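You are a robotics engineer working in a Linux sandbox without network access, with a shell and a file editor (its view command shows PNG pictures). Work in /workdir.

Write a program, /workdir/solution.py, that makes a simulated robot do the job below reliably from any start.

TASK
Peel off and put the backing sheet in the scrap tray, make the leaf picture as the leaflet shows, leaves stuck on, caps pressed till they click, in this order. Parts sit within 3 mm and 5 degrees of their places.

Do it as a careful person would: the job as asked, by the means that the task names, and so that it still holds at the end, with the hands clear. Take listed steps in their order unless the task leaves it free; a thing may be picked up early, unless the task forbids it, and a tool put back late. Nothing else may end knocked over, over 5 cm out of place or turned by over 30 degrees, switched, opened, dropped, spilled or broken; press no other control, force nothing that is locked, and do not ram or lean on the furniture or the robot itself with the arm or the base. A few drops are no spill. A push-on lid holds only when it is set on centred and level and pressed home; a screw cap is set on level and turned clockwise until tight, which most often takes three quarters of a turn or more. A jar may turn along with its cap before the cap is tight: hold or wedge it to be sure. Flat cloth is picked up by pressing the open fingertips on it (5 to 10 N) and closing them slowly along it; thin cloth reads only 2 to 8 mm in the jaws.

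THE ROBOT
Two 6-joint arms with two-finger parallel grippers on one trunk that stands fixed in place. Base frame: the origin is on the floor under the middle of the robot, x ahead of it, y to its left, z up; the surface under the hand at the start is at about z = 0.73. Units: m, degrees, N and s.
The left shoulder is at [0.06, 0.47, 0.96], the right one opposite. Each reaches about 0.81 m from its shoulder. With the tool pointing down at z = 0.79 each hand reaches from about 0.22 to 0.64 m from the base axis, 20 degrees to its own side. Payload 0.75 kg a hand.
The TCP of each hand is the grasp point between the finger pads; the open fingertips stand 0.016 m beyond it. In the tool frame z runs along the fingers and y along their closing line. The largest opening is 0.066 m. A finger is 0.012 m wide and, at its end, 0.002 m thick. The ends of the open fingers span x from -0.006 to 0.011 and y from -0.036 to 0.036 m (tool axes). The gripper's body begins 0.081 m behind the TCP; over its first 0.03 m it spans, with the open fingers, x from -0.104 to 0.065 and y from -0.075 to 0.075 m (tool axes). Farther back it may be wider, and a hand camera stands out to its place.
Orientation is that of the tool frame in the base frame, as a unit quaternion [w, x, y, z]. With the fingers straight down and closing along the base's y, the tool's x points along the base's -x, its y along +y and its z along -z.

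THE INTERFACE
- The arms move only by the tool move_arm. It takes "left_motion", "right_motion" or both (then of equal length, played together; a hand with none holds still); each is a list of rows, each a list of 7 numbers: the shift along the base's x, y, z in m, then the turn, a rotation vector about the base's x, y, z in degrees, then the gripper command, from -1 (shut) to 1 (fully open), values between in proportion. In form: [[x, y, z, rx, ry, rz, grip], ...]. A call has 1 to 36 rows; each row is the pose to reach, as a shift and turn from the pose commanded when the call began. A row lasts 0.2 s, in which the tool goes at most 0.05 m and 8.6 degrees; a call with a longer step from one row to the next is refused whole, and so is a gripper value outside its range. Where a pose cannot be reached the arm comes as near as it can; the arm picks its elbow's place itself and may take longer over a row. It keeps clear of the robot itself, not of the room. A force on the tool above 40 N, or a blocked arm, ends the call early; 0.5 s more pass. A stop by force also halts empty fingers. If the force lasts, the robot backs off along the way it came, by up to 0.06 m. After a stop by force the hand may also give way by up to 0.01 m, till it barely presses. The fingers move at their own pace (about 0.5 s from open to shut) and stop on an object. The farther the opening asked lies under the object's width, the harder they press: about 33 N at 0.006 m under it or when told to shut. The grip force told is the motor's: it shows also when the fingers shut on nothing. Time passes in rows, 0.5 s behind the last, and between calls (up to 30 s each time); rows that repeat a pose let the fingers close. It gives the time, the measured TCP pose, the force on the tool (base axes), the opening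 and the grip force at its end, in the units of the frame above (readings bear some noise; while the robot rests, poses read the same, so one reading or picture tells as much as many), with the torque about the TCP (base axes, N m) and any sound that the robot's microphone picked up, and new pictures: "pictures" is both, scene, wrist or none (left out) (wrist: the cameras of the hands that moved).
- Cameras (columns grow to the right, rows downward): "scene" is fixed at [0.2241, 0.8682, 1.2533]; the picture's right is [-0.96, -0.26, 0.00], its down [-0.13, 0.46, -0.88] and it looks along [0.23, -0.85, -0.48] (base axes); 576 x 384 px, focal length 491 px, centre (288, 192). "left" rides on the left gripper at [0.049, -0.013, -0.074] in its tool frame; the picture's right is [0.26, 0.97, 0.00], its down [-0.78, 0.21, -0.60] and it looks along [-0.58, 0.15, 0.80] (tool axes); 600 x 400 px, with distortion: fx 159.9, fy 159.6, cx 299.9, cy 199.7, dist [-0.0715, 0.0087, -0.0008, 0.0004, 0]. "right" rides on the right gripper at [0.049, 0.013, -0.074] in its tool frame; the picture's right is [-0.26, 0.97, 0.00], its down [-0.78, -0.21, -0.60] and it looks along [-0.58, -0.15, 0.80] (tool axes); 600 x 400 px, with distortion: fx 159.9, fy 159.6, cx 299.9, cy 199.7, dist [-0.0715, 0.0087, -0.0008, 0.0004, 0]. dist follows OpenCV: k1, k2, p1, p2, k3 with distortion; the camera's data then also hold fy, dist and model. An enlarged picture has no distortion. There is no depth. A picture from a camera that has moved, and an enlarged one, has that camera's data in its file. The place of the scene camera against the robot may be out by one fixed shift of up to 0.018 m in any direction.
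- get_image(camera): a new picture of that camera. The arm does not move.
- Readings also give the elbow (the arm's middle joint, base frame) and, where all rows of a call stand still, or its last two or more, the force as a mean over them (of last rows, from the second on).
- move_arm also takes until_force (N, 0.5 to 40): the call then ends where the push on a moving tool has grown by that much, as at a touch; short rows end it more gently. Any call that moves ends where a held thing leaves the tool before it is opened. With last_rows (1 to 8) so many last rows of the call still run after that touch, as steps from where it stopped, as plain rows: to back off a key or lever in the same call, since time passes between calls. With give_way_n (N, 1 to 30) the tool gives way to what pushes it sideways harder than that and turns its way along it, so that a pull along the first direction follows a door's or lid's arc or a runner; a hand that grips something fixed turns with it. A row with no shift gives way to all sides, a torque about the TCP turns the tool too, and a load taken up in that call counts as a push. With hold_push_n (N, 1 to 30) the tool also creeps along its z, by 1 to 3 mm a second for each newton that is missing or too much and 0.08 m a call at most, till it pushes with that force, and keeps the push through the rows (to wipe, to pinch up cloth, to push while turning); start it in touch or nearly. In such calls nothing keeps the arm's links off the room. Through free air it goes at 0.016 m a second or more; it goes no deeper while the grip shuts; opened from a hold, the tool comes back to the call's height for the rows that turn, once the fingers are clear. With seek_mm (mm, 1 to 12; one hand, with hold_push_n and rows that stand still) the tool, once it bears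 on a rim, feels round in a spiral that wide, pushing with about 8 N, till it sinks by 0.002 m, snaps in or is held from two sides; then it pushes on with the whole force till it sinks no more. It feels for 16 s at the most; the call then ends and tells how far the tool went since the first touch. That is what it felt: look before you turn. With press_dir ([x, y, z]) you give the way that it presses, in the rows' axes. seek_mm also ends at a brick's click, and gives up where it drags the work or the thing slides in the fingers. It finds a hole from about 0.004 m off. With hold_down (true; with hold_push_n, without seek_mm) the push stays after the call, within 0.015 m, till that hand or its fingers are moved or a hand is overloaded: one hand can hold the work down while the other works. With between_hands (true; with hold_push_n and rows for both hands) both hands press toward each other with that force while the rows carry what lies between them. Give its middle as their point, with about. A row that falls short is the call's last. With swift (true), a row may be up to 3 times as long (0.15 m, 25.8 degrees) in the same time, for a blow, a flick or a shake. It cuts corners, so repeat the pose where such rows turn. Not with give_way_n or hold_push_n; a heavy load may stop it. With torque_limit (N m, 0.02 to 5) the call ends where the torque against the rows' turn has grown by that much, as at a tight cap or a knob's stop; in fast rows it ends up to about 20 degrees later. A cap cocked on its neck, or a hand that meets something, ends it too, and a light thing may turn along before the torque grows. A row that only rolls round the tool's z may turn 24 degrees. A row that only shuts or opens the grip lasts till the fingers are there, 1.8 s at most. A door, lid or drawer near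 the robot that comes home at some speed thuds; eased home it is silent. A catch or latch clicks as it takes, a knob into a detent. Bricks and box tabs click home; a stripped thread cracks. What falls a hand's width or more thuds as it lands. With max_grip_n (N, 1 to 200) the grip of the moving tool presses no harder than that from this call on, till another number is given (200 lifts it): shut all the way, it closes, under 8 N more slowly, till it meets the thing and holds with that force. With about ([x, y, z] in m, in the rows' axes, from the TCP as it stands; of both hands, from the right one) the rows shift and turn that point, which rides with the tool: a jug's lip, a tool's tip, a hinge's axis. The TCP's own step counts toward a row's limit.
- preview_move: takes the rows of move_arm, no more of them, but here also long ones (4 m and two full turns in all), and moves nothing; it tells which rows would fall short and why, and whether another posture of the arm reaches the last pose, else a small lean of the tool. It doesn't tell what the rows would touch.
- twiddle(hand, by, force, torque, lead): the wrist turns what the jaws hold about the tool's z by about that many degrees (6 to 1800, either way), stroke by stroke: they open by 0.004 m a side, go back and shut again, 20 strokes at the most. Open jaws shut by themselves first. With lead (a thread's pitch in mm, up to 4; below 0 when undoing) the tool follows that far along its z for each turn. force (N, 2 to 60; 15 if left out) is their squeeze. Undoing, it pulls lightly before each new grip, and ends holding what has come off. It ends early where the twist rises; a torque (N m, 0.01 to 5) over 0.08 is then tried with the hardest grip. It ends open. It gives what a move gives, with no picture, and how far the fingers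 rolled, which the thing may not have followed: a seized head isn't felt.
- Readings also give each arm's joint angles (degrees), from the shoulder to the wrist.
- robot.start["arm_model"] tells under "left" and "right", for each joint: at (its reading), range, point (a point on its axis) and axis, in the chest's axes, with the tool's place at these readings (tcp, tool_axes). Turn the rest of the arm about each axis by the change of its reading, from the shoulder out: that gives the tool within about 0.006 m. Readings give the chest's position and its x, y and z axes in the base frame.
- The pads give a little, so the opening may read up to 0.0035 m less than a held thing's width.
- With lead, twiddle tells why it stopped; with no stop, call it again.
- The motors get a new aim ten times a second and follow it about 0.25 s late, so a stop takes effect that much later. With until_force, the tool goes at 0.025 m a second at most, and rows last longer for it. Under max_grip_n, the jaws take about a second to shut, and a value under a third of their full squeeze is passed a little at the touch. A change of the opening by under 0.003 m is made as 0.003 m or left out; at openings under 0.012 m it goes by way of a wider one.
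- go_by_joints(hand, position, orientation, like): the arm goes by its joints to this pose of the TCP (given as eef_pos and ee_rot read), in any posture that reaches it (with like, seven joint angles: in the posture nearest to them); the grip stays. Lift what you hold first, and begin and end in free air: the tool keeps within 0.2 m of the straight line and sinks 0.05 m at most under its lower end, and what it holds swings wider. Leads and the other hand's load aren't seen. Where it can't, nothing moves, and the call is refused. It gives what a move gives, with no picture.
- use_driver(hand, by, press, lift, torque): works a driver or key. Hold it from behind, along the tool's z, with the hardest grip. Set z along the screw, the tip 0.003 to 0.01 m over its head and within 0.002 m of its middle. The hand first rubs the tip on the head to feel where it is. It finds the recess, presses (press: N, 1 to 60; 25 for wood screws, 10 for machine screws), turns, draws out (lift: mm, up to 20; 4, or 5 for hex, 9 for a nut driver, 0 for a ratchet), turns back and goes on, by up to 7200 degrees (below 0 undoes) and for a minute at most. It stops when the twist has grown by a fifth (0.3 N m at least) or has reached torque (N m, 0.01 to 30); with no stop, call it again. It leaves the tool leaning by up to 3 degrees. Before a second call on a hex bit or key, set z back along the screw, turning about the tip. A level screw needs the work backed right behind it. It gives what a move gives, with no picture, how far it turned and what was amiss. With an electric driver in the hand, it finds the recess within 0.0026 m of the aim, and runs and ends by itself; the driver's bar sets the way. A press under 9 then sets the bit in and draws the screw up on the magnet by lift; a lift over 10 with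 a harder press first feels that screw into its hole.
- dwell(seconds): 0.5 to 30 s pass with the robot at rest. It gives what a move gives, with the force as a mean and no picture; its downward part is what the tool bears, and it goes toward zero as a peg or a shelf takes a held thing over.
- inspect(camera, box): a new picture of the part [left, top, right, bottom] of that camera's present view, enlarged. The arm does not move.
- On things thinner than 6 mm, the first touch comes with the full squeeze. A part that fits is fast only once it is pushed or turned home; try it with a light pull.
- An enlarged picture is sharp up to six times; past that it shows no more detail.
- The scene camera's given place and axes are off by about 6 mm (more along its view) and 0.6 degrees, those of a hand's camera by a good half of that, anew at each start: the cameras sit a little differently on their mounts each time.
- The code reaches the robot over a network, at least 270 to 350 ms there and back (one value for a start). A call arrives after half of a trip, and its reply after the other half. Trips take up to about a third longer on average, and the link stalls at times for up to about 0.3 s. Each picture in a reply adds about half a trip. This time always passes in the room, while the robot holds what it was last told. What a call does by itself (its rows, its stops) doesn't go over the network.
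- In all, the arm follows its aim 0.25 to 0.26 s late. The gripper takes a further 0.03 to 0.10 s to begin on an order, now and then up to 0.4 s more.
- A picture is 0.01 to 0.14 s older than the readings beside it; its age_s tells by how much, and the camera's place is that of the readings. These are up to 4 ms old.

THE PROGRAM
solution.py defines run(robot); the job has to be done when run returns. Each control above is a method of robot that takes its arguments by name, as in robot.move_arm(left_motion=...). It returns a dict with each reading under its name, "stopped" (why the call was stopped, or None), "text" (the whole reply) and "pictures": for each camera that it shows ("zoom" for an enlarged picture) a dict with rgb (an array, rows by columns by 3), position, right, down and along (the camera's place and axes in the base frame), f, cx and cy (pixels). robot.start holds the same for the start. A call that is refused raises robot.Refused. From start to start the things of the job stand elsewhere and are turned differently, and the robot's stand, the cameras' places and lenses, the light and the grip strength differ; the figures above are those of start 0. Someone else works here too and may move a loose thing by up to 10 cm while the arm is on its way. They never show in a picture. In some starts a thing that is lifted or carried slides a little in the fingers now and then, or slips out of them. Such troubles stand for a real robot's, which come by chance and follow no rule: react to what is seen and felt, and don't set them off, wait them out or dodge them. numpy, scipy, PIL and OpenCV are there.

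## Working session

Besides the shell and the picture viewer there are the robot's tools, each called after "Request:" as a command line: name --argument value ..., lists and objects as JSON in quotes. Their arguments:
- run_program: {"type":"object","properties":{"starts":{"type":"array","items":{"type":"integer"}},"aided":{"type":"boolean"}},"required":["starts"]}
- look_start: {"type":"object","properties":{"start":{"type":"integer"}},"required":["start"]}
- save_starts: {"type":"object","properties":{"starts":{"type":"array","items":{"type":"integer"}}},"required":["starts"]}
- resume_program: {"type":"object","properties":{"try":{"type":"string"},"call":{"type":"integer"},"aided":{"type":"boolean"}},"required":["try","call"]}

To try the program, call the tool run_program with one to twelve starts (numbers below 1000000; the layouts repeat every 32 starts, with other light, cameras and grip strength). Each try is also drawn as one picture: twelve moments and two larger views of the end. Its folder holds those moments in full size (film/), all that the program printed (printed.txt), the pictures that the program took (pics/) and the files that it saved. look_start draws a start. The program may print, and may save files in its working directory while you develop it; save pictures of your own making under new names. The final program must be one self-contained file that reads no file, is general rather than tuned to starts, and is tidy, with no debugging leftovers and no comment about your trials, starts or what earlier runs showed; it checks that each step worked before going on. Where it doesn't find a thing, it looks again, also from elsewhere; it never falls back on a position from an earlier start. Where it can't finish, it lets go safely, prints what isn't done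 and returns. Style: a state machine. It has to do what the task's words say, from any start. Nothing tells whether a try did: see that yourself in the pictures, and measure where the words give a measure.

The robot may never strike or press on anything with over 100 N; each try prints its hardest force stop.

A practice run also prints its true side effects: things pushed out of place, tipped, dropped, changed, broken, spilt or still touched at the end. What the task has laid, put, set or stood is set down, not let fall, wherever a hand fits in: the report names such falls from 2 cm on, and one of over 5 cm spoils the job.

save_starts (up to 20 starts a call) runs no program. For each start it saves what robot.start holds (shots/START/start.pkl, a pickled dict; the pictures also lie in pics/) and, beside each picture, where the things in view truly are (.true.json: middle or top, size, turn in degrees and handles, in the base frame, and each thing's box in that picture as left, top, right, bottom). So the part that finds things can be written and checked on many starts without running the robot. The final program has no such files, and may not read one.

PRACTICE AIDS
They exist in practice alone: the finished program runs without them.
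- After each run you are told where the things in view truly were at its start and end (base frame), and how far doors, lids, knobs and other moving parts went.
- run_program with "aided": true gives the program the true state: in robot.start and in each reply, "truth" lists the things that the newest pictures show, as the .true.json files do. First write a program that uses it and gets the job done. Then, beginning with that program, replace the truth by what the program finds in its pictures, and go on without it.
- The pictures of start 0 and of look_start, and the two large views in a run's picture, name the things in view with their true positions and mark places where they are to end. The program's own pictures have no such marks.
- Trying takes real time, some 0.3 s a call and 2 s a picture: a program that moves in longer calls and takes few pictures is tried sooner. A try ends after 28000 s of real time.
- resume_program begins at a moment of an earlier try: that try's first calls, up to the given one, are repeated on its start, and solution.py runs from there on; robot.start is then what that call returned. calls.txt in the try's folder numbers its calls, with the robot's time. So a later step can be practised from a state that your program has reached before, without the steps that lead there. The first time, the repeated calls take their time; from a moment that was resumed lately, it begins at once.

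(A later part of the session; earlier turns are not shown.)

```bash
cd /workdir && cat src/f_scene.py src/g_plan.py
```

```text
# ---------------------------------------------------------------- what lies where

def snapshot(things):
    return [(thing, dict(vars(thing))) for thing in things]


def restore(states):
    for thing, state in states:
        vars(thing).update(state)


def best_of(things, trials):
    """Runs each trial from the same state of the things, and keeps the state after the one that scores highest."""
    start, results = snapshot(things), []
    for trial in trials:
        restore(start)
        results.append((trial(), snapshot(things)))
    score, states = max(results, key=lambda result: result[0], default=(0, start))
    restore(states)
    return score


class Scene:
    """The parts of the job. Those in known lie at a known place, and are followed in every picture."""

    def __init__(self):
        self.mat, self.board, self.stands = Mat(), Board(), Stands()
        self.panel, self.sheet, self.tray, self.frame = Panel(), Sheet(), Tray(), Frame()
        self.leaves = [Leaf(*row) for row in DESIGN]
        self.pins, self.caps = [Pin(corner) for corner in CORNERS], [Cap() for _ in CORNERS]
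        self.known = []

    def note(self, part, pose, spread, base=None):
        part.put(pose, spread, base)
        if part not in self.known:
            self.known.append(part)

    def forget(self, part):
        if part in self.known:
            self.known.remove(part)

    def loose(self, parts):
        return [part for part in parts if part.base is None]

    def obstacles(self, but=None):
        """All that stands up from the table, other than this part and what rides on it."""
        return [part for part in (self.board, self.stands, *self.known) if but is None or but not in (part, part.base)]

    def floor(self, points, margin=0.0, but=None):
        """The height of the highest thing within the margin of each point."""
        heights = [np.where(part.distance(points) < margin, part.top, TABLE_Z) for part in self.obstacles(but)]
        if self.tray in self.known:
            heights.append(np.where(self.tray.contains(points), self.tray.top - self.tray.depth, TABLE_Z))
        return np.max(heights, 0)

    def crowding(self, tools, part):
        """0 where the open fingers have room round the part, 1 where they would touch something else."""
        points = tools[..., None](gripper_points(part.gap))
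        room = np.min([np.where(points[..., 2] < other.top + 0.0005, other.distance(points), 1).min(-1)
                       for other in self.obstacles(part)], 0)
        return np.clip(1 - room / 0.005, 0, 2)

    def on_table(self, points):
        """Whether the points lie on the job's own table, in front of the leaflet."""
        local = self.mat.pose.inverse()(points)
        return (local[..., 0] > -0.264) & (local[..., 0] < 0.16) & (np.abs(local[..., 1]) < 0.42)

    def look(self, hand, *focus):
        """Updates the hand, what it holds and all that it sees; each focus holds points to be enlarged."""
        views = [hand.picture()] + [hand.zoom(points) for points in focus]
        held = [hand.held] if hand.held else []
        if hand.held and hand.held is not self.sheet:
            self._follow_held(hand, views)
        elif hand.held:
            hand.held.pose = hand.pose @ hand.hold
        best_of([hand, *views, *self.known], self._trials(hand, views, held))
        return views

    def _trials(self, hand, views, screens):
        """A fit from what is known; if the mat then matches badly, also one that doubts the hand's pose."""
        yield lambda: self._follow(hand, views, screens, 0)
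        if not hand.located or (self.mat.in_sight > 40 and self.mat.match < 0.4):
            yield lambda: 0.85 * self._follow(hand, views, screens, 0.4) * (self.mat.match > 0.5)

    def _follow(self, hand, views, screens, doubt):
        """Fits the hand and the known parts. Parts that don't show where they should have no say, and stay."""
        hand.doubt(doubt)
        before, sight = [(part, part.local, part.spread) for part in self.known], snapshot([hand, *views])
        for part in self.loose(self.known[1:]):
            part.loosen(lying(0.0003, 0.2 * DEG * (part not in self.caps)))
        priors, tries = snapshot(self.known), 60 if doubt else 12
        hand.fit(views, self.known, screens, tries)
        strays = [part for part in self.known
                  if max(other.match for other in self.known if part in (other, other.base)) < 0.25]
        for part, local, spread in before:
            if part in strays:
                part.local, part.spread = local, spread
        if sum(part.in_sight for part in strays) > 40:
            restore(sight + [(part, state) for part, state in priors if part not in strays])
            hand.fit(views, [part for part in self.known if part not in strays], screens + strays, tries)
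        return sum(part.support for part in self.known)

    def _follow_held(self, hand, views):
        part, axes = hand.held, np.kron(np.eye(2), hand.pose.R)

        def fit(factor):
            part.put(hand.pose @ hand.hold, axes @ part.slack * factor)
            fit_edges(views[-1:], [part])
            return part.match - 0.02 * factor

        best_of([part], [lambda: fit(1), lambda: fit(6)])
        if part.match > part.least_match:
            hand.hold = hand.pose.inverse() @ part.pose
        part.pose = hand.pose @ hand.hold

    def find_mat(self, hand):
        """Looks for the mat with the panel on it, and ties the frame of the scene to it."""
        view, mat, panel = hand.picture(), self.mat, self.panel

        def fit(guess):
            mat.put(guess.levelled(MAT_Z), lying(0.03, 4 * DEG))
            panel.put(guess.levelled(MAT_Z + panel.thick), lying(0.002, 1 * DEG), mat)
            hand.fit([view], [mat, panel], tries=40)
            return (mat.match + panel.match) / 2 * (min(mat.in_sight, panel.in_sight) > 45)

        guesses = search(view, [mat, panel], np.array([0.53, 0, MAT_Z + 0.003]), 0.25)
        if best_of([hand, view, mat, panel], [lambda: 0.45] + [partial(fit, guess) for guess in guesses]) <= 0.45:
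            return False
        self.note(mat, mat.pose, spread_of())
        for part in (self.board, self.stands):
            part.put(mat.pose @ part.place, spread_of())
        self.note(panel, panel.pose, lying(0.003, 1.5 * DEG))
        for pin in self.pins:
            self.note(pin, panel.pose @ pin.place, lying(0.0002, 0), panel)
        self.note(self.sheet, panel.pose, spread_of(), panel)
        return True

    def find_panel(self, view):
        """Checks that the panel, with all that rides on it, matches the view; if not, looks for it nearby."""
        panel, before = self.panel, self.panel.pose
        riders = [part for part in self.known if panel in (part, part.base)]
        if sum(part.support for part in riders) > 0.35 * (sum(part.in_sight for part in riders) - 30):
            return True

        def fit(guess):
            panel.put(guess.levelled(before.p[2]), lying(0.005, 3 * DEG))
            panel.pose = panel.nearest_to(before)
            fit_edges([view], riders)
            return sum(part.support for part in riders) / max(sum(part.in_sight for part in riders), 60)

        top = self.frame if self.frame.base else panel
        guesses = search(view, [top], top.pose.p, 0.13)
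        return best_of(riders, [lambda: 0.45] + [partial(fit, guess) for guess in guesses]) > 0.45

    def find(self, hand, part, view, centre, half, hints=()):
        """Looks for the part in the view, within half of the centre, and notes how it lies."""
        self.forget(part)
        eye = view.pose.p
        for guess in [*part.guesses(view, centre, half), *hints]:
            if not self.on_table(guess.p) or self._taken(part, guess.p):
                continue
            large = part.half * view.focal[0] / length(guess.p - eye) > 35 or part.half > 0.05
            close = view if large else hand.zoom(guess.p + CORNERS * (part.half + 0.008))
            trials = [partial(self._fit_stance, part, close, Pose(point, axes), spread, oddness)
                      for axes, height, spread, oddness in part.stances(guess)
                      for point in self._rests(eye, guess.p, height)]
            if best_of([part], [lambda: part.least_match] + trials) > part.least_match:
                self.note(part, part.pose, part.spread)
                return True
        return False

    def _taken(self, part, point):
        return any(length((other.pose.p - point)[:2]) < max(other.half, 0.012) for other in self.known
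                   if other.half < 0.05 and other.half * 4 > part.half)

    def _rests(self, eye, point, height):
        """The points on a line of sight that lie at this height over something, or nearly over it."""
        levels = np.unique(np.round(self.floor(point + lattice(*[np.arange(-0.03, 0.031, 0.003)] * 2)), 3))
        points = eye + times((levels + height - eye[2]) / (point[2] - eye[2]), point - eye)
        return points[np.abs(self.floor(points[:, None] + CORNERS * 0.004) - levels[:, None]).min(1) < 0.001]

    def _fit_stance(self, part, view, pose, spread, oddness):
        """The part may seem a little nearer or farther than it is; if it lies flat, it ends at its true height."""
        sight = unit(pose.p - view.pose.p)
        part.put(pose, np.c_[spread, np.r_[0.003 * sight, 0, 0, 0]])
        fit_edges([view], [part], screens=self.known, tries=6)
        score = part.support / max(part.in_sight, 36) + part.evidence(view) - oddness
        if not spread[2].any():
            part.put(part.pose.shifted(sight * (pose.p[2] - part.pose.p[2]) / sight[2]), spread * 0.3)
        return score
# ---------------------------------------------------------------- choosing hands and holds

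DETOUR = 0.25
IMPOSSIBLE = 10.0
HEADINGS = np.arange(-120, 121, 10) * DEG

# A hand takes a part from start to goal; tool is its pose in the frame of the part.
Way = namedtuple("Way", "hand tool start goal cost")
Slide = namedtuple("Slide", "legs panel cost")


def price(effort):
    return effort + 5 * np.maximum(effort - 0.85, 0) + IMPOSSIBLE * (effort > 1.4)


class Planner:
    """Weighs the ways to move a part. An effort of 1 is about the most that an arm can do."""

    def __init__(self, scene, hands):
        self.scene, self.hands = scene, hands

    def efforts(self, part, poses, crowded=True):
        """The effort of each hand and hold (the last two axes) with the part at these poses."""
        tools = poses[..., None] @ part.holds
        crowding = self.scene.crowding(tools, part) if crowded else 0
        return np.stack([np.hypot(hand.strain(tools), crowding) for hand in self.hands], -2)

    def easiest(self, part, poses, crowded=True):
        return self.efforts(part, part.alike(poses), crowded).min(-3)

    @staticmethod
    def cost(part, first, second):
        return part.hold_costs + price(np.maximum(first, second)) + 0.2 * np.minimum(first, second)

    def laying(self, part, panels):
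        """The least cost of bringing the part from where it lies to its place, for each pose of the panel."""
        at_places = self.easiest(part, panels @ part.place, False)
        return self.cost(part, self.easiest(part, part.pose), at_places).min((-2, -1))

    def way(self, part, goal, dragged=False):
        """The best way to the goal or, unless the part is dragged, to a pose that looks like it."""
        starts, goals = part.alike(part.pose), part.alike(goal)
        swings = np.abs(wrap(starts.yaw[:, None] - goals.yaw))
        swings = np.where(np.eye(len(swings), dtype=bool) | (not dragged), swings * part.half, 2 * IMPOSSIBLE)
        costs = self.cost(part, self.efforts(part, starts)[:, None], self.efforts(part, goals, not dragged))
        costs += swings[..., None, None]
        start, end, hand, hold = best = lowest(costs)
        return Way(self.hands[hand], part.holds[hold], starts[start], goals[end], costs[best])

    def free_spots(self, part):
        """Points on the board with room for the part and the fingers."""
        scene, room = self.scene, part.half + 0.018
        points = scene.mat.pose(lattice(np.arange(-0.21, 0.08, 0.024), np.arange(-0.33, 0.331, 0.033),
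                                        BOARD_Z - MAT_Z)).reshape(-1, 3)
        return points[(scene.floor(points, room, part) < BOARD_Z + 0.0005) & (scene.board.distance(points) < -room + 0.002)]

    def relay(self, part, goal):
        """The best pose at which to put the part down and take it anew on its way, and the cost of both legs."""
        yaws = np.arange(0, part.symmetry - 1e-6, 20 * DEG)
        stops = Pose.flat(self.free_spots(part)[:, None] + UP * part.thick, yaws).listed()
        if not len(stops.p):
            return None, 2 * IMPOSSIBLE
        at_stops = self.easiest(part, stops, False)
        legs = [self.cost(part, self.easiest(part, end), at_stops).min((-2, -1)) for end in (part.pose, goal)]
        costs = 0.4 * legs[0] + legs[1] + 0.1 * length(stops.p - part.pose.p)
        return stops[costs.argmin()], costs.min() + DETOUR

    def righting(self, cap):
        """The way that turns a fallen cap most nearly upright, to a spot where the hand can lean either way."""
        axis, grip = cap.pose.R[:, 2], Pose(UP * 0.003 - FINGER_TIP)
        headings = np.r_[HEADINGS, wrap(bearing(axis) + np.array([0, np.pi]))]
        skews = np.abs(along(headings + np.pi / 2) @ axis)
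        picks = Pose(cap.pose.p, tool_axes(headings[:, None], TILTS)) @ grip
        spots = self.free_spots(cap)[:, None, None] + UP * 0.009
        puts = Pose(spots, tool_axes(HEADINGS[::2, None], TILTS)) @ grip
        leans = np.abs(wrap(np.arctan2(along(headings) @ axis, axis[2])[:, None, None] + TILTS[:, None] - TILTS))
        turns = 0.4 * leans + np.where(leans < 100 * DEG, np.clip(leans / DEG - 20, 0, 16) / 16, 1 + leans / 4)
        options = []
        for hand in self.hands:
            at_puts = np.hypot(hand.strain(puts), self.scene.crowding(puts, cap)).max(-1)
            put = lowest(at_puts + 0.5 * length(spots[:, 0] - cap.pose.p))
            at_picks = np.hypot(hand.strain(picks), self.scene.crowding(picks, cap))
            effort = price(np.maximum(at_picks, at_puts[put])) + price(3 * skews)[:, None]
            heading, first, last = best = lowest(effort[..., None] + turns)
            tool = cap.pose.inverse() @ picks[heading, first]
            goal = puts[put][last] @ cap.gripped(tool.inverse())
            goal = goal.raised(cap.half * np.sin(goal.lean) + cap.thick * abs(np.cos(goal.lean)) - 0.009)
            options.append((effort[heading, first] + turns[best], Way(hand, tool, cap.pose, goal, effort[heading, first])))
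        return min(options, key=lambda option: option[0])[1]

    def drag(self, handle, starts, goal):
        """The least cost of sliding the panel, held by the handle, from each of the starts to the goal."""
        first, second = (self.efforts(handle, handle.alike(panel @ handle.local), False) for panel in (starts, goal))
        return self.cost(handle, first, second).min((-3, -2, -1))

    def slides(self):
        """Where the panel can be slid; the first choice is to leave it."""
        scene = self.scene
        slides = [Slide([], scene.panel.pose, 0.0)]
        for legs in self._by_frame() if scene.frame.base else self._by_pins():
            stops = [scene.panel.pose] + [goal for _, goal in legs]
            if legs and all(map(self.clear_for_panel, stops, stops[1:])):
                costs = [DETOUR + 0.2 * self.drag(handle, start, goal) + 0.5 * length(goal.p - start.p)
                         for start, (handle, goal) in zip(stops, legs)]
                slides.append(Slide(legs, stops[-1], sum(costs)))
        return slides, Pose([slide.panel.p for slide in slides], [slide.panel.R for slide in slides])

    def _by_frame(self):
        scene = self.scene
        for shift in lattice(np.arange(-0.06, 0.001, 0.02), np.arange(-0.16, 0.161, 0.04), scene.panel.thick).reshape(-1, 3):
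            goal = scene.mat.pose @ Pose(shift)
            yield [(scene.frame, goal)] * int(length(goal.p - scene.panel.pose.p) > 0.015)

    def _by_pins(self):
        """A pin takes the panel along its own diagonal without turning it. Pushes come before pulls."""
        scene = self.scene
        here = CORNERS[:2] @ scene.mat.pose.inverse()(scene.panel.pose.p) / 2
        for there in product((0, 0.02, 0.03, 0.04, 0.05), repeat=2):
            legs, pose = [], scene.panel.pose
            for amount, index in sorted(zip(there - here, (0, 1))):
                if abs(amount) > 0.009:
                    pose = pose @ Pose(CORNERS[index] * amount)
                    legs.append((scene.pins[index], pose))
            yield legs

    def clear_for_panel(self, start, goal):
        panel = self.scene.panel
        rim = square_edges(panel.half, 0).points
        swept = np.linspace(start(rim), goal(rim), 16)[4:]
        return self.scene.floor(swept, 0.005, panel).max() < MAT_Z + 0.001

    def best_slide(self, steps):
        """The slide that pays best. Each of the steps ahead gives its costs for an array of the panel's poses."""
        slides, panels = self.slides()
        legs = (np.abs((panels.p[:, None] - panels.p) @ self.scene.mat.pose.R @ CORNERS[:2].T) > 0.018).sum(-1)
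        ahead = np.zeros(len(slides))
        for costs_with in reversed(steps):
            ahead = costs_with(panels) ** 2 + (ahead + 1.3 * DETOUR * legs).min(1)
        return slides[np.argmin(ahead + [slide.cost for slide in slides])]

    def next_cap(self, caps, pins):
        """Shares the caps out among the pins. Returns the next cap, its pin, and the slide that comes first."""
        slides, panels = self.slides()
        at_caps = np.array([self.easiest(cap, cap.pose) for cap in caps])
        at_pins = np.array([self.easiest(caps[0], panels @ pin.local @ pin.seat, False) for pin in pins])
        direct = self.cost(Cap, at_caps[:, None, None], at_pins).min((-2, -1))
        relayed = self.cost(Cap, 0.1, at_pins).min((-2, -1)) + DETOUR + 0.1
        pairs = np.minimum(direct, relayed) + [slide.cost for slide in slides]
        each = np.arange(len(caps))
        order = min(permutations(range(len(pins)), len(caps)), key=lambda order: pairs[each, order].min(1).sum())
        costs = pairs[each, order]
        if (costs.argmin(1) == 0).any():
            slide, cap = 0, np.where(costs.argmin(1) == 0, costs[:, 0], np.inf).argmin()
        else:
            slide = np.minimum(costs, costs.min(1, keepdims=True) + DETOUR).sum(0).argmin()
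            cap = (costs[:, slide] - costs.min(1)).argmin()
        return caps[cap], pins[order[cap]], slides[slide]
```

```bash
cd /workdir && cat src/h_worker.py src/i_job.py
```

```text
# ---------------------------------------------------------------- looking, taking and putting

CLEAR_Z = 0.805
HOVER = 0.035
REGION_HALF = 0.115
NEAR_REGIONS = [(-0.17, y) for y in (-0.1, -0.31, 0.1, 0.31)]
FAR_REGIONS = [(0.05, y) for y in (0.31, 0.1, -0.1, -0.31)]
PROBES = [0 * UP] * 2 + [0.0018 * along(angle * DEG) for angle in (180, 60, 300, 0, 240, 120)]


class Worker:
    """The two hands at work, one at a time; the other waits at the side."""

    def __init__(self, robot):
        self.link, self.scene = Link(robot), Scene()
        self.hands = self.left, self.right = [Hand(self.link, side) for side in SHOULDER]
        self.planner = Planner(self.scene, self.hands)
        self.hand, self.origin, self.handled = self.left, None, None

    def travel(self, goal):
        """Goes up, across and down."""
        ways = [pose.raised(CLEAR_Z - pose(FINGER_TIP)[2]) for pose in (self.hand.pose, goal)
                if pose(FINGER_TIP)[2] < CLEAR_Z - 0.004]
        self.hand.move(*ways, goal, step=0.035)

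    def park(self):
        self.travel(Pose((0.3, 0.44 * self.hand.sign, 0.98), tool_axes(0)))
        self.hand.open_to(OPENING)

    def use(self, hand):
        if hand is not self.hand:
            self.park()
            self.hand = hand
        if not hand.calibrated:
            self._calibrate()
        if not hand.located:
            self._locate()
        return hand

    def _calibrate(self):
        """Tries the fingertips against one background after another."""
        hand = self.hand
        for heading, tilt in ((30, 25), (0, 0), (55, 40), (-20, 45), (10, -15)):
            self.travel(tips_at((0.38, 0.42 * hand.sign, 1.0), hand.sign * heading * DEG, tilt * DEG))
            if hand.calibrate():
                return
        raise Setback(f"the {hand.side} camera doesn't make out the fingertips")

    def _locate(self):
        """Finds the mat, or once that is known, the hand's own place against it."""
        hand, scene = self.hand, self.scene
        for x, y, heading in ((0.4, 0.07, -12), (0.35, 0.16, -25), (0.45, -0.03, -5), (0.42, 0.2, -10)):
            if scene.known:
                x, y = scene.mat.pose((x - 0.53, y * hand.sign, 0))[:2] * [1, hand.sign]
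            self.travel(tips_at((x, y * hand.sign, 1.0), heading * hand.sign * DEG, 12 * DEG))
            if scene.known or scene.find_mat(hand):
                scene.look(hand, scene.mat.surroundings(0.02))
                if scene.mat.match > 0.5 and scene.mat.in_sight > 100:
                    hand.located = True
                    return
        raise Setback(f"the {hand.side} camera doesn't find the mat")

    def view(self, point, distance, slant, *focus):
        """Looks at a point from this far, and from about this far off the vertical, where things don't glare."""
        headings = HEADINGS[7:-7, None]
        tools = Pose(point, tool_axes(headings, TILTS)) @ Pose(np.array([0.085, 0, -1]) * distance - [0.049, 0, -0.074])
        costs = [2 * hand.strain(tools) + np.abs(TILTS + 5 * DEG - slant) + 0.1 * np.abs(headings)
                 + 0.6 * length(point - SHOULDER[hand.side]) + 0.08 * (hand is not self.hand) for hand in self.hands]
        hand, heading, tilt = lowest(costs)
        self.use(self.hands[hand])
        self.travel(tools[heading, tilt])
        self.hand.open_to(OPENING)
        return self.scene.look(self.hand, *focus)

    def sweep(self, parts, centres, distance=0.27, slant=22 * DEG):
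        """Looks round each centre in turn, till all the parts are found."""
        scene = self.scene
        for centre in centres:
            missing = [part for part in parts if part not in scene.known]
            if not missing:
                return
            wide, close = self.view(centre, distance, slant, centre + CORNERS * REGION_HALF)
            for part in missing:
                view, half = (wide, 0.3) if part.half > 0.05 else (close, REGION_HALF)
                if not scene.find(self.hand, part, view, centre, half) and part in scene.caps:
                    break

    def regions(self, places):
        return [self.scene.mat.pose((x, y, 0)) for x, y in places]

    def require(self, part):
        """Looks for a part that isn't known: where it was last, then everywhere, then from elsewhere."""
        last = [np.r_[part.pose.p[:2], MAT_Z]] if part.local else []
        for distance, slant in ((0.24, 22 * DEG), (0.3, 34 * DEG), (0.22, -8 * DEG)):
            self.sweep([part], last, distance, slant)
        for distance, slant in ((0.24, 26 * DEG), (0.22, 5 * DEG)):
            self.sweep([part], self.regions(NEAR_REGIONS + FAR_REGIONS), distance, slant)
        if part not in self.scene.known:
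            raise Setback(f"the {part.name} is nowhere to be seen")

    def look_at_panel(self, *focus):
        """A look before something is put on the panel, or done to it."""
        before, views = self.scene.panel.pose, self.scene.look(self.hand, *focus)
        if not self.scene.find_panel(views[0]):
            raise Setback("the panel doesn't show where it was")
        if length(self.scene.panel.pose.p - before.p) > 0.015:
            raise Setback("the panel has been moved")
        return views

    def reach_for(self, part, way):
        """Brings the open fingers round the part."""
        if way.cost >= IMPOSSIBLE:
            raise Setback(f"no hand can take the {part.name} where it should go")
        hand, scene = self.use(way.hand), self.scene
        self.travel((way.start @ way.tool).raised(HOVER))
        self.handled = part
        hand.open_to(part.gap)
        if part.base:
            self.look_at_panel(part.surroundings(0.015))
        elif not scene.find(hand, part, scene.look(hand, part.surroundings(0.02))[1], way.start.p, 0.02, [way.start]):
            raise Setback(f"the {part.name} isn't where it was")
        change = part.nearest_to(way.start) - way.start
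        if length(change[:3]) > 0.012 or length(change[3:]) > 20 * DEG:
            raise Setback(f"the {part.name} lies otherwise than it seemed")
        for height in (0.012, 0):
            tool = (part.nearest_to(way.start) @ way.tool).raised(height)
            hand.move(tool.raised(0.002))
            hand.settle(tool, across=0.0012, height=0.001 + height / 5, angle=1.5 * DEG)
            scene.look(hand, (hand.pose @ way.tool.inverse()).p + CORNERS * min(part.half + 0.008, 0.06))
            if part.in_sight > 20 and part.match < 0.2:
                scene.forget(part if part.base is None else None)
                raise Setback(f"the {part.name} isn't under the fingers")
        hand.settle(part.nearest_to(way.start) @ way.tool, across=0.0015, height=0.001, angle=2 * DEG)
        return hand

    def pick(self, part, way):
        hand = self.reach_for(part, way)
        self.origin = part.nearest_to(way.start)
        hand.open_to(0)
        self.scene.forget(part)
        part.put(self.origin, spread_of())
        if hand.gap < 0.006 and part is not self.scene.sheet:
            raise Setback(f"the fingers missed the {part.name}")
        hand.held, hand.hold = part, part.gripped(hand.pose.inverse() @ self.origin)

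    def over(self, target, height=0.0):
        """The tool pose that has the held part this far over the target."""
        return (target.pose @ self.hand.hold.inverse()).raised(height)

    def carry(self, target):
        """Lifts the held part just over all that is in the way, and takes it over the target."""
        hand, part = self.hand, self.hand.held
        start, goal = (hand.pose @ hand.hold).p, target.pose.p
        level = self.scene.floor(np.linspace(start, goal, 40), 1.2 * part.half + 0.012).max() + part.thick + 0.013
        hand.move(hand.pose.raised(max(level - start[2], 0.004)))
        hand.move(self.over(target, level - goal[2]))

    def look_at_held(self, target):
        hand = self.hand
        focus = (hand.pose @ hand.hold).p + CORNERS * (hand.held.half + 0.006)
        views = self.look_at_panel(focus) if target.base else self.scene.look(hand, focus)
        if hand.held.in_sight > 20 and hand.held.match < 0.2:
            raise Setback(f"the {hand.held.name} has shifted in the fingers")
        return views

    def set_down(self, target):
        """Lowers the held part onto the target and lets go."""
        hand = self.hand
        for height in (0.009, 0.003):
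            self.look_at_held(target)
            if height > 0.005:
                hand.move(self.over(target, height + 0.002))
            hand.settle(self.over(target, height), hand.hold.p, across=0.0008, height=0.001 + height / 5)
        hand.settle(self.over(target, 0.0004), hand.hold.p, across=0.0007, height=0.0009)
        self.let_go()

    def let_go(self):
        hand, part = self.hand, self.hand.held
        hand.relax()
        part.put(hand.pose @ hand.hold, spread_of())
        hand.held = None
        hand.open_to(part.gap)
        hand.move(hand.pose.raised(0.025))

    def shift(self, part, way):
        """Puts the part down elsewhere on the board."""
        self.pick(part, way)
        target = Body(way.goal)
        self.carry(target)
        self.set_down(target)
        view = self.scene.look(self.hand, part.surroundings(0.03))[1]
        self.scene.find(self.hand, part, view, part.pose.p, 0.03)
        self.require(part)

    def fetch(self, part, base, place):
        """Takes the part and carries it over a place on the base, by way of a stop if that is easier."""
        way = self.planner.way(part, base.pose @ place)
        if way.cost > DETOUR + 0.2 and part.half < 0.05:
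            stop, cost = self.planner.relay(part, base.pose @ place)
            if cost < way.cost:
                self.shift(part, self.planner.way(part, stop))
                way = self.planner.way(part, base.pose @ place)
        target = Body()
        target.put(way.goal, spread_of(), base)
        self.pick(part, way)
        self.carry(target)
        return target

    def thread(self, target, depth):
        """Feels the held part down over pins that enter it by this depth. Returns the tool pose that seats it.

        If they block it, the height at which they do tells how far the pictures err along the line of sight."""
        hand, bias = self.hand, 0 * UP
        angle = min(0.0008 / hand.held.half, 1.5 * DEG)
        for probe in PROBES:
            aside = bias + turn(UP * heading_of(hand.pose)) @ probe
            for _ in range(3):
                hand.settle(self.over(target, depth + 0.004).shifted(aside), hand.hold.p, 0.0006, 0.0012, angle)
                before = self.over(target) - hand.pose
                self.look_at_held(target)
                if length((self.over(target) - hand.pose - before)[:2]) < 0.0004:
                    break
            seated = self.over(target).shifted(aside)
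            height = self._sink(seated, angle)
            if height < depth - 0.0023:
                return seated
            sight = target.pose.p - hand.wide.pose.p
            bias = sight / sight[2] * np.clip(bias[2] + height - depth, 0, 0.003)
            hand.relax()
            hand.move(seated.raised(height + 0.004), trust=0.3)
        raise Setback(f"the {hand.held.name} doesn't go over the pin")

    def _sink(self, goal, angle):
        """Lowers the held part in small steps, as far as it goes with ease. Returns its height over the goal."""
        hand, lead = self.hand, 0.002
        weights = np.array([0.0005, 0.0005, 0.0007, angle, angle, angle])
        height = -hand.miss(goal, hand.hold.p)[2]
        while height > 0.0012 and lead < 0.006:
            hand.nudge(goal.raised(height - lead), hand.hold.p, weights, trust=0)
            height, before = -hand.miss(goal, hand.hold.p)[2], height
            lead = max(lead + 0.0011 - (before - height), 0.002)
        return height

    def slide(self, slide):
        for handle, goal in slide.legs:
            self.drag(handle, goal)

    def drag(self, handle, goal):
        """Slides the panel to the goal by a pin or by the frame."""
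        panel, way = self.scene.panel, self.planner.way(handle, goal @ handle.local, dragged=True)
        hand = self.reach_for(handle, way)
        hand.open_to(0)
        if hand.gap < 0.002:
            raise Setback(f"the fingers missed the {handle.name}")
        start, sag = handle.nearest_to(way.start), hand.sag
        hold = handle.gripped(hand.pose.inverse() @ start) @ start.inverse() @ panel.pose
        tool = (goal @ hold.inverse()).raised(0.0005)
        try:
            hand.move(tool, step=0.008, trust=0.7)
            for _ in range(4 if handle is self.scene.frame else 0):
                hand.nudge(tool, hold.p, np.array([0.0006, 0.0006, 0.002, 0.02, 0.02, 0.004]), trust=0.5)
        finally:
            panel.put((hand.pose @ hold).levelled(panel.top), lying(0.003, 3 * DEG))
            handle.loosen(handle.play)
            hand.sag = sag
        hand.relax()
        hand.open_to(handle.gap)
        hand.move(hand.pose.raised(2 * HOVER))
        self.look_at_panel()

    def back_off(self):
        """Leaves the hand empty and clear of everything; a part that it holds goes back where it was."""
        hand, part = self.hand, self.hand.held
        if part and (hand.gap > 0.004 or part is self.scene.sheet):
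            try:
                self.carry(Body(self.origin))
                hand.move(self.over(Body(self.origin), 0.003))
                hand.settle(self.over(Body(self.origin), 0.002), hand.hold.p, 0.002, 0.0015, 3 * DEG)
            except Setback as setback:
                print(f"Setback: {setback}")
        if part:
            part.put(hand.pose @ hand.hold, spread_of())
            hand.held = None
        if hand.opening == 0:
            hand.open_to(self.handled.gap)
        hand.move(hand.pose.raised(max(CLEAR_Z + 0.02 - hand.pose(FINGER_TIP)[2], 0.002)))
        self.scene.panel.loosen(lying(0.002, 1 * DEG))
# ---------------------------------------------------------------- the job

PATIENCE = 11


class State(Enum):
    SURVEY = auto()
    PEEL = auto()
    LEAVES = auto()
    FRAME = auto()
    CAPS = auto()
    CENTRE = auto()
    CHECK = auto()
    END = auto()


class Job:
    """The state machine. Each state does one piece of work, checks it, and names the next state."""

    def __init__(self, robot):
        self.worker = Worker(robot)
        self.scene, self.planner = self.worker.scene, self.worker.planner
        self.state, self.peeled, self.capped, self.tries = State.SURVEY, False, {}, Counter()

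    def run(self):
        steps = {State.SURVEY: self.survey, State.PEEL: self.peel, State.LEAVES: self.lay_leaf,
                 State.FRAME: self.lay_frame, State.CAPS: self.press_cap, State.CENTRE: self.centre_panel,
                 State.CHECK: self.check}
        while self.state is not State.END:
            try:
                self.state = steps[self.state]()
            except Setback as setback:
                print(f"Setback: {setback}")
                self.state = self.recover()
        self.safely(self.worker.park)
        print(f"Not done: {', '.join(self.left_to_do())}." if self.left_to_do() else "The leaf picture is finished.")

    def recover(self):
        """Backs off and tries again; now and then, after a new look at everything."""
        stage = (self.state, len(self.left_to_do()))
        self.tries[stage] += 1
        self.safely(self.worker.back_off)
        if self.tries[stage] > PATIENCE:
            return State.END
        return State.SURVEY if self.tries[stage] % 4 == 0 else self.state

    @staticmethod
    def safely(action):
        for _ in range(3):
            try:
                return action()
            except Setback as setback:
                print(f"Setback: {setback}")

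    def left_to_do(self):
        scene = self.scene
        return ([] if self.peeled else [scene.sheet.name]) + [
            part.name for part in scene.loose([*scene.leaves, scene.frame, *scene.caps])]

    def survey(self):
        worker, scene = self.worker, self.scene
        large, leaves, caps = map(scene.loose, ([scene.tray, scene.frame], scene.leaves, scene.caps))
        for part in large + leaves + caps:
            scene.forget(part)
        for hand in worker.hands:
            hand.located = False
        worker.use(worker.right)
        for part in large:
            scene.find(worker.right, part, worker.right.wide, scene.mat.pose.p, 0.36)
        worker.sweep(large + leaves + caps, worker.regions(NEAR_REGIONS))
        for part in large + leaves:
            worker.require(part)
        return State.PEEL

    def peel(self):
        worker, scene, planner = self.worker, self.scene, self.planner
        sheet, tray = scene.sheet, scene.tray
        if self.peeled:
            return State.LEAVES
        worker.require(tray)
        worker.require(sheet)
        if sheet.base:
            worker.slide(planner.best_slide([lambda panels: self._tab_costs(panels).min(-1), *self._layings()]))
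        hold = self._tab_costs(sheet.pose).argmin()
        worker.pick(sheet, Way(worker.right, sheet.holds[hold], sheet.pose, None, self._tab_costs(sheet.pose)[hold]))
        hand = worker.hand
        scene.panel.loosen(lying(0.003, 2 * DEG))
        hand.move(hand.pose.raised(0.03))
        floor = Pose.flat(tray.pose.p - UP * tray.depth, wrap(tray.pose.yaw, tray.symmetry))
        tool = floor @ sheet.holds[self._tab_costs(floor).argmin()]
        hand.move(tool.raised(0.036))
        scene.look(hand)
        hand.move(tool.raised(0.008))
        hand.settle(tool.raised(0.005), across=0.002, height=0.002, angle=2 * DEG)
        worker.let_go()
        sheet.pose = floor
        wide = worker.view(floor.p, 0.24, 15 * DEG)[0]
        if not (scene.find(worker.hand, tray, wide, floor.p, 0.15) and scene.find(worker.hand, sheet, wide, floor.p, 0.15)
                and tray.contains(sheet.pose(CORNERS * sheet.half)).all()):
            raise Setback("the backing sheet isn't in the tray")
        sheet.pose = sheet.nearest_to(floor)
        self.peeled = True
        return State.LEAVES

    def _tab_costs(self, poses):
        """The cost of each hold on the tab for the right hand, on whose side the tray stands."""
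        sheet = self.scene.sheet
        strain = self.worker.right.strain(poses[..., None] @ sheet.holds)
        return Planner.cost(sheet, strain, 0)

    def lay_leaf(self):
        worker, scene, planner = self.worker, self.scene, self.planner
        leaves = scene.loose(scene.leaves)
        if not leaves:
            return State.FRAME
        leaf = leaves[0]
        worker.require(leaf)
        worker.slide(planner.best_slide(self._layings()))
        worker.set_down(worker.fetch(leaf, scene.panel, leaf.place))
        self.tries[leaf] += 1
        self._check_leaf(leaf)
        self._stick(leaf)
        self._check_leaf(leaf)
        leaf.put(leaf.pose, leaf.spread, scene.panel)
        return State.LEAVES

    def _layings(self):
        scene = self.scene
        return [partial(self.planner.laying, part) for part in scene.loose([*scene.leaves, scene.frame])
                if part in scene.known]

    def misplacement(self, part):
        """How far the part is from its place on the panel, as a share of the 3 mm and 5 degrees allowed."""
        place = self.scene.panel.pose @ part.place
        miss = part.nearest_to(place) - place
        return max(length(miss[:2]) / 0.003, length(miss[3:]) / (5 * DEG))

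    def _check_leaf(self, leaf):
        scene = self.scene
        scene.note(leaf, leaf.pose.levelled(scene.panel.top + leaf.thick), lying(0.0015, 3 * DEG))
        self.worker.look_at_panel(leaf.surroundings())
        if leaf.match < 0.3:
            scene.forget(leaf)
            raise Setback(f"the {leaf.name} doesn't show at its place")
        if self.misplacement(leaf) > (0.6 if self.tries[leaf] < 3 else 0.9):
            raise Setback(f"the {leaf.name} lies off its place")

    def _stick(self, leaf):
        """Presses the leaf onto the glue with the shut fingertips."""
        hand = self.worker.hand
        hand.open_to(0)
        top = pads_at(leaf.pose.p, heading_of(hand.pose), tilt_of(hand.pose), 0.0001)
        hand.move(top.raised(0.005))
        hand.settle(top.raised(0.003), across=0.002, height=0.0015, angle=3 * DEG)
        hand.press(top.raised(-0.0005), FINGER_TIP, 12)
        hand.link.call("dwell", seconds=1.5)
        hand.relax()
        hand.move(top.raised(0.025))
        hand.open_to(OPENING)

    def lay_frame(self):
        worker, scene, frame = self.worker, self.scene, self.scene.frame
        if frame.base:
            return State.CAPS
        worker.require(frame)
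        worker.slide(self.planner.best_slide(self._layings()))
        target = worker.fetch(frame, scene.panel, frame.place)
        hand = worker.hand
        worker.look_at_held(target)
        hand.move(worker.over(target, Pin.height + 0.005))
        worker.thread(target, Pin.height)
        worker.let_go()
        hand.open_to(OPENING)
        scene.note(frame, target.pose, spread_of(0.001, 1 * DEG), scene.panel)
        scene.look(hand, frame.surroundings())
        miss = frame.pose - target.pose
        if frame.match < 0.35 or np.abs(miss[:3]).max() > 0.0025 or length(miss[3:]) > 2 * DEG:
            scene.forget(frame)
            frame.put(frame.pose, spread_of())
            raise Setback("the frame doesn't sit on the panel")
        frame.put(frame.pose.levelled(target.pose.p[2]), lying(0.0004, 0.3 * DEG), scene.panel)
        return State.CAPS

    def press_cap(self):
        worker, scene, planner = self.worker, self.scene, self.planner
        if not scene.loose(scene.caps):
            return State.CENTRE
        if not any(cap in scene.known for cap in scene.loose(scene.caps)):
            worker.require(scene.loose(scene.caps)[0])
        caps = [cap for cap in scene.loose(scene.caps) if cap in scene.known]
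        for cap in caps:
            if cap.pose.lean > 15 * DEG:
                self.tries[cap] += 1
                if self.tries[cap] > PATIENCE:
                    raise Setback("a cap won't stand upright")
                worker.shift(cap, planner.righting(cap))
                return State.CAPS
        cap, pin, slide = planner.next_cap(caps, [pin for pin in scene.pins if pin not in self.capped])
        worker.slide(slide)
        target = worker.fetch(cap, pin, pin.seat)
        hand, depth = worker.hand, Pin.height - Frame.thick
        hand.move(worker.over(target, depth + 0.005).shifted(0.012 * along(heading_of(hand.pose))))
        worker.look_at_panel(pin.surroundings(0.012))
        hand.move(worker.over(target, depth + 0.005))
        clicks = worker.link.clicks
        seated = worker.thread(target, depth)
        for force in (18, 26, 33):
            if worker.link.clicks == clicks:
                hand.press(seated, hand.hold.p, force)
        if worker.link.clicks == clicks:
            raise Setback("the cap doesn't click")
        scene.panel.loosen(lying(0.002, 1 * DEG))
        worker.let_go()
        scene.note(cap, target.pose, lying(0.0003, 0), scene.panel)
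        self.capped[pin] = cap
        worker.look_at_panel(cap.surroundings(0.012))
        return State.CAPS

    def centre_panel(self):
        """Slides the finished picture back to the middle of the mat."""
        worker, scene = self.worker, self.scene
        middle = scene.mat.pose.raised(scene.panel.thick)
        worker.view(scene.mat.pose.p, 0.24, 20 * DEG, scene.mat.surroundings())
        self.tries[scene.panel] += 1
        miss = scene.panel.pose(CORNERS * PIN_AT) - middle(CORNERS * PIN_AT)
        if length(miss).max() < 0.002 or self.tries[scene.panel] > 3:
            return State.CHECK
        worker.slide(self.planner.best_slide([partial(self.planner.drag, scene.frame, goal=middle)]))
        worker.drag(scene.frame, middle)
        return State.CENTRE

    def check(self):
        scene = self.scene
        for part in (*scene.leaves, scene.frame):
            if self.misplacement(part) > 1:
                print(f"The {part.name} is off its place.")
        return State.END


def run(robot):
    Job(robot).run()
```

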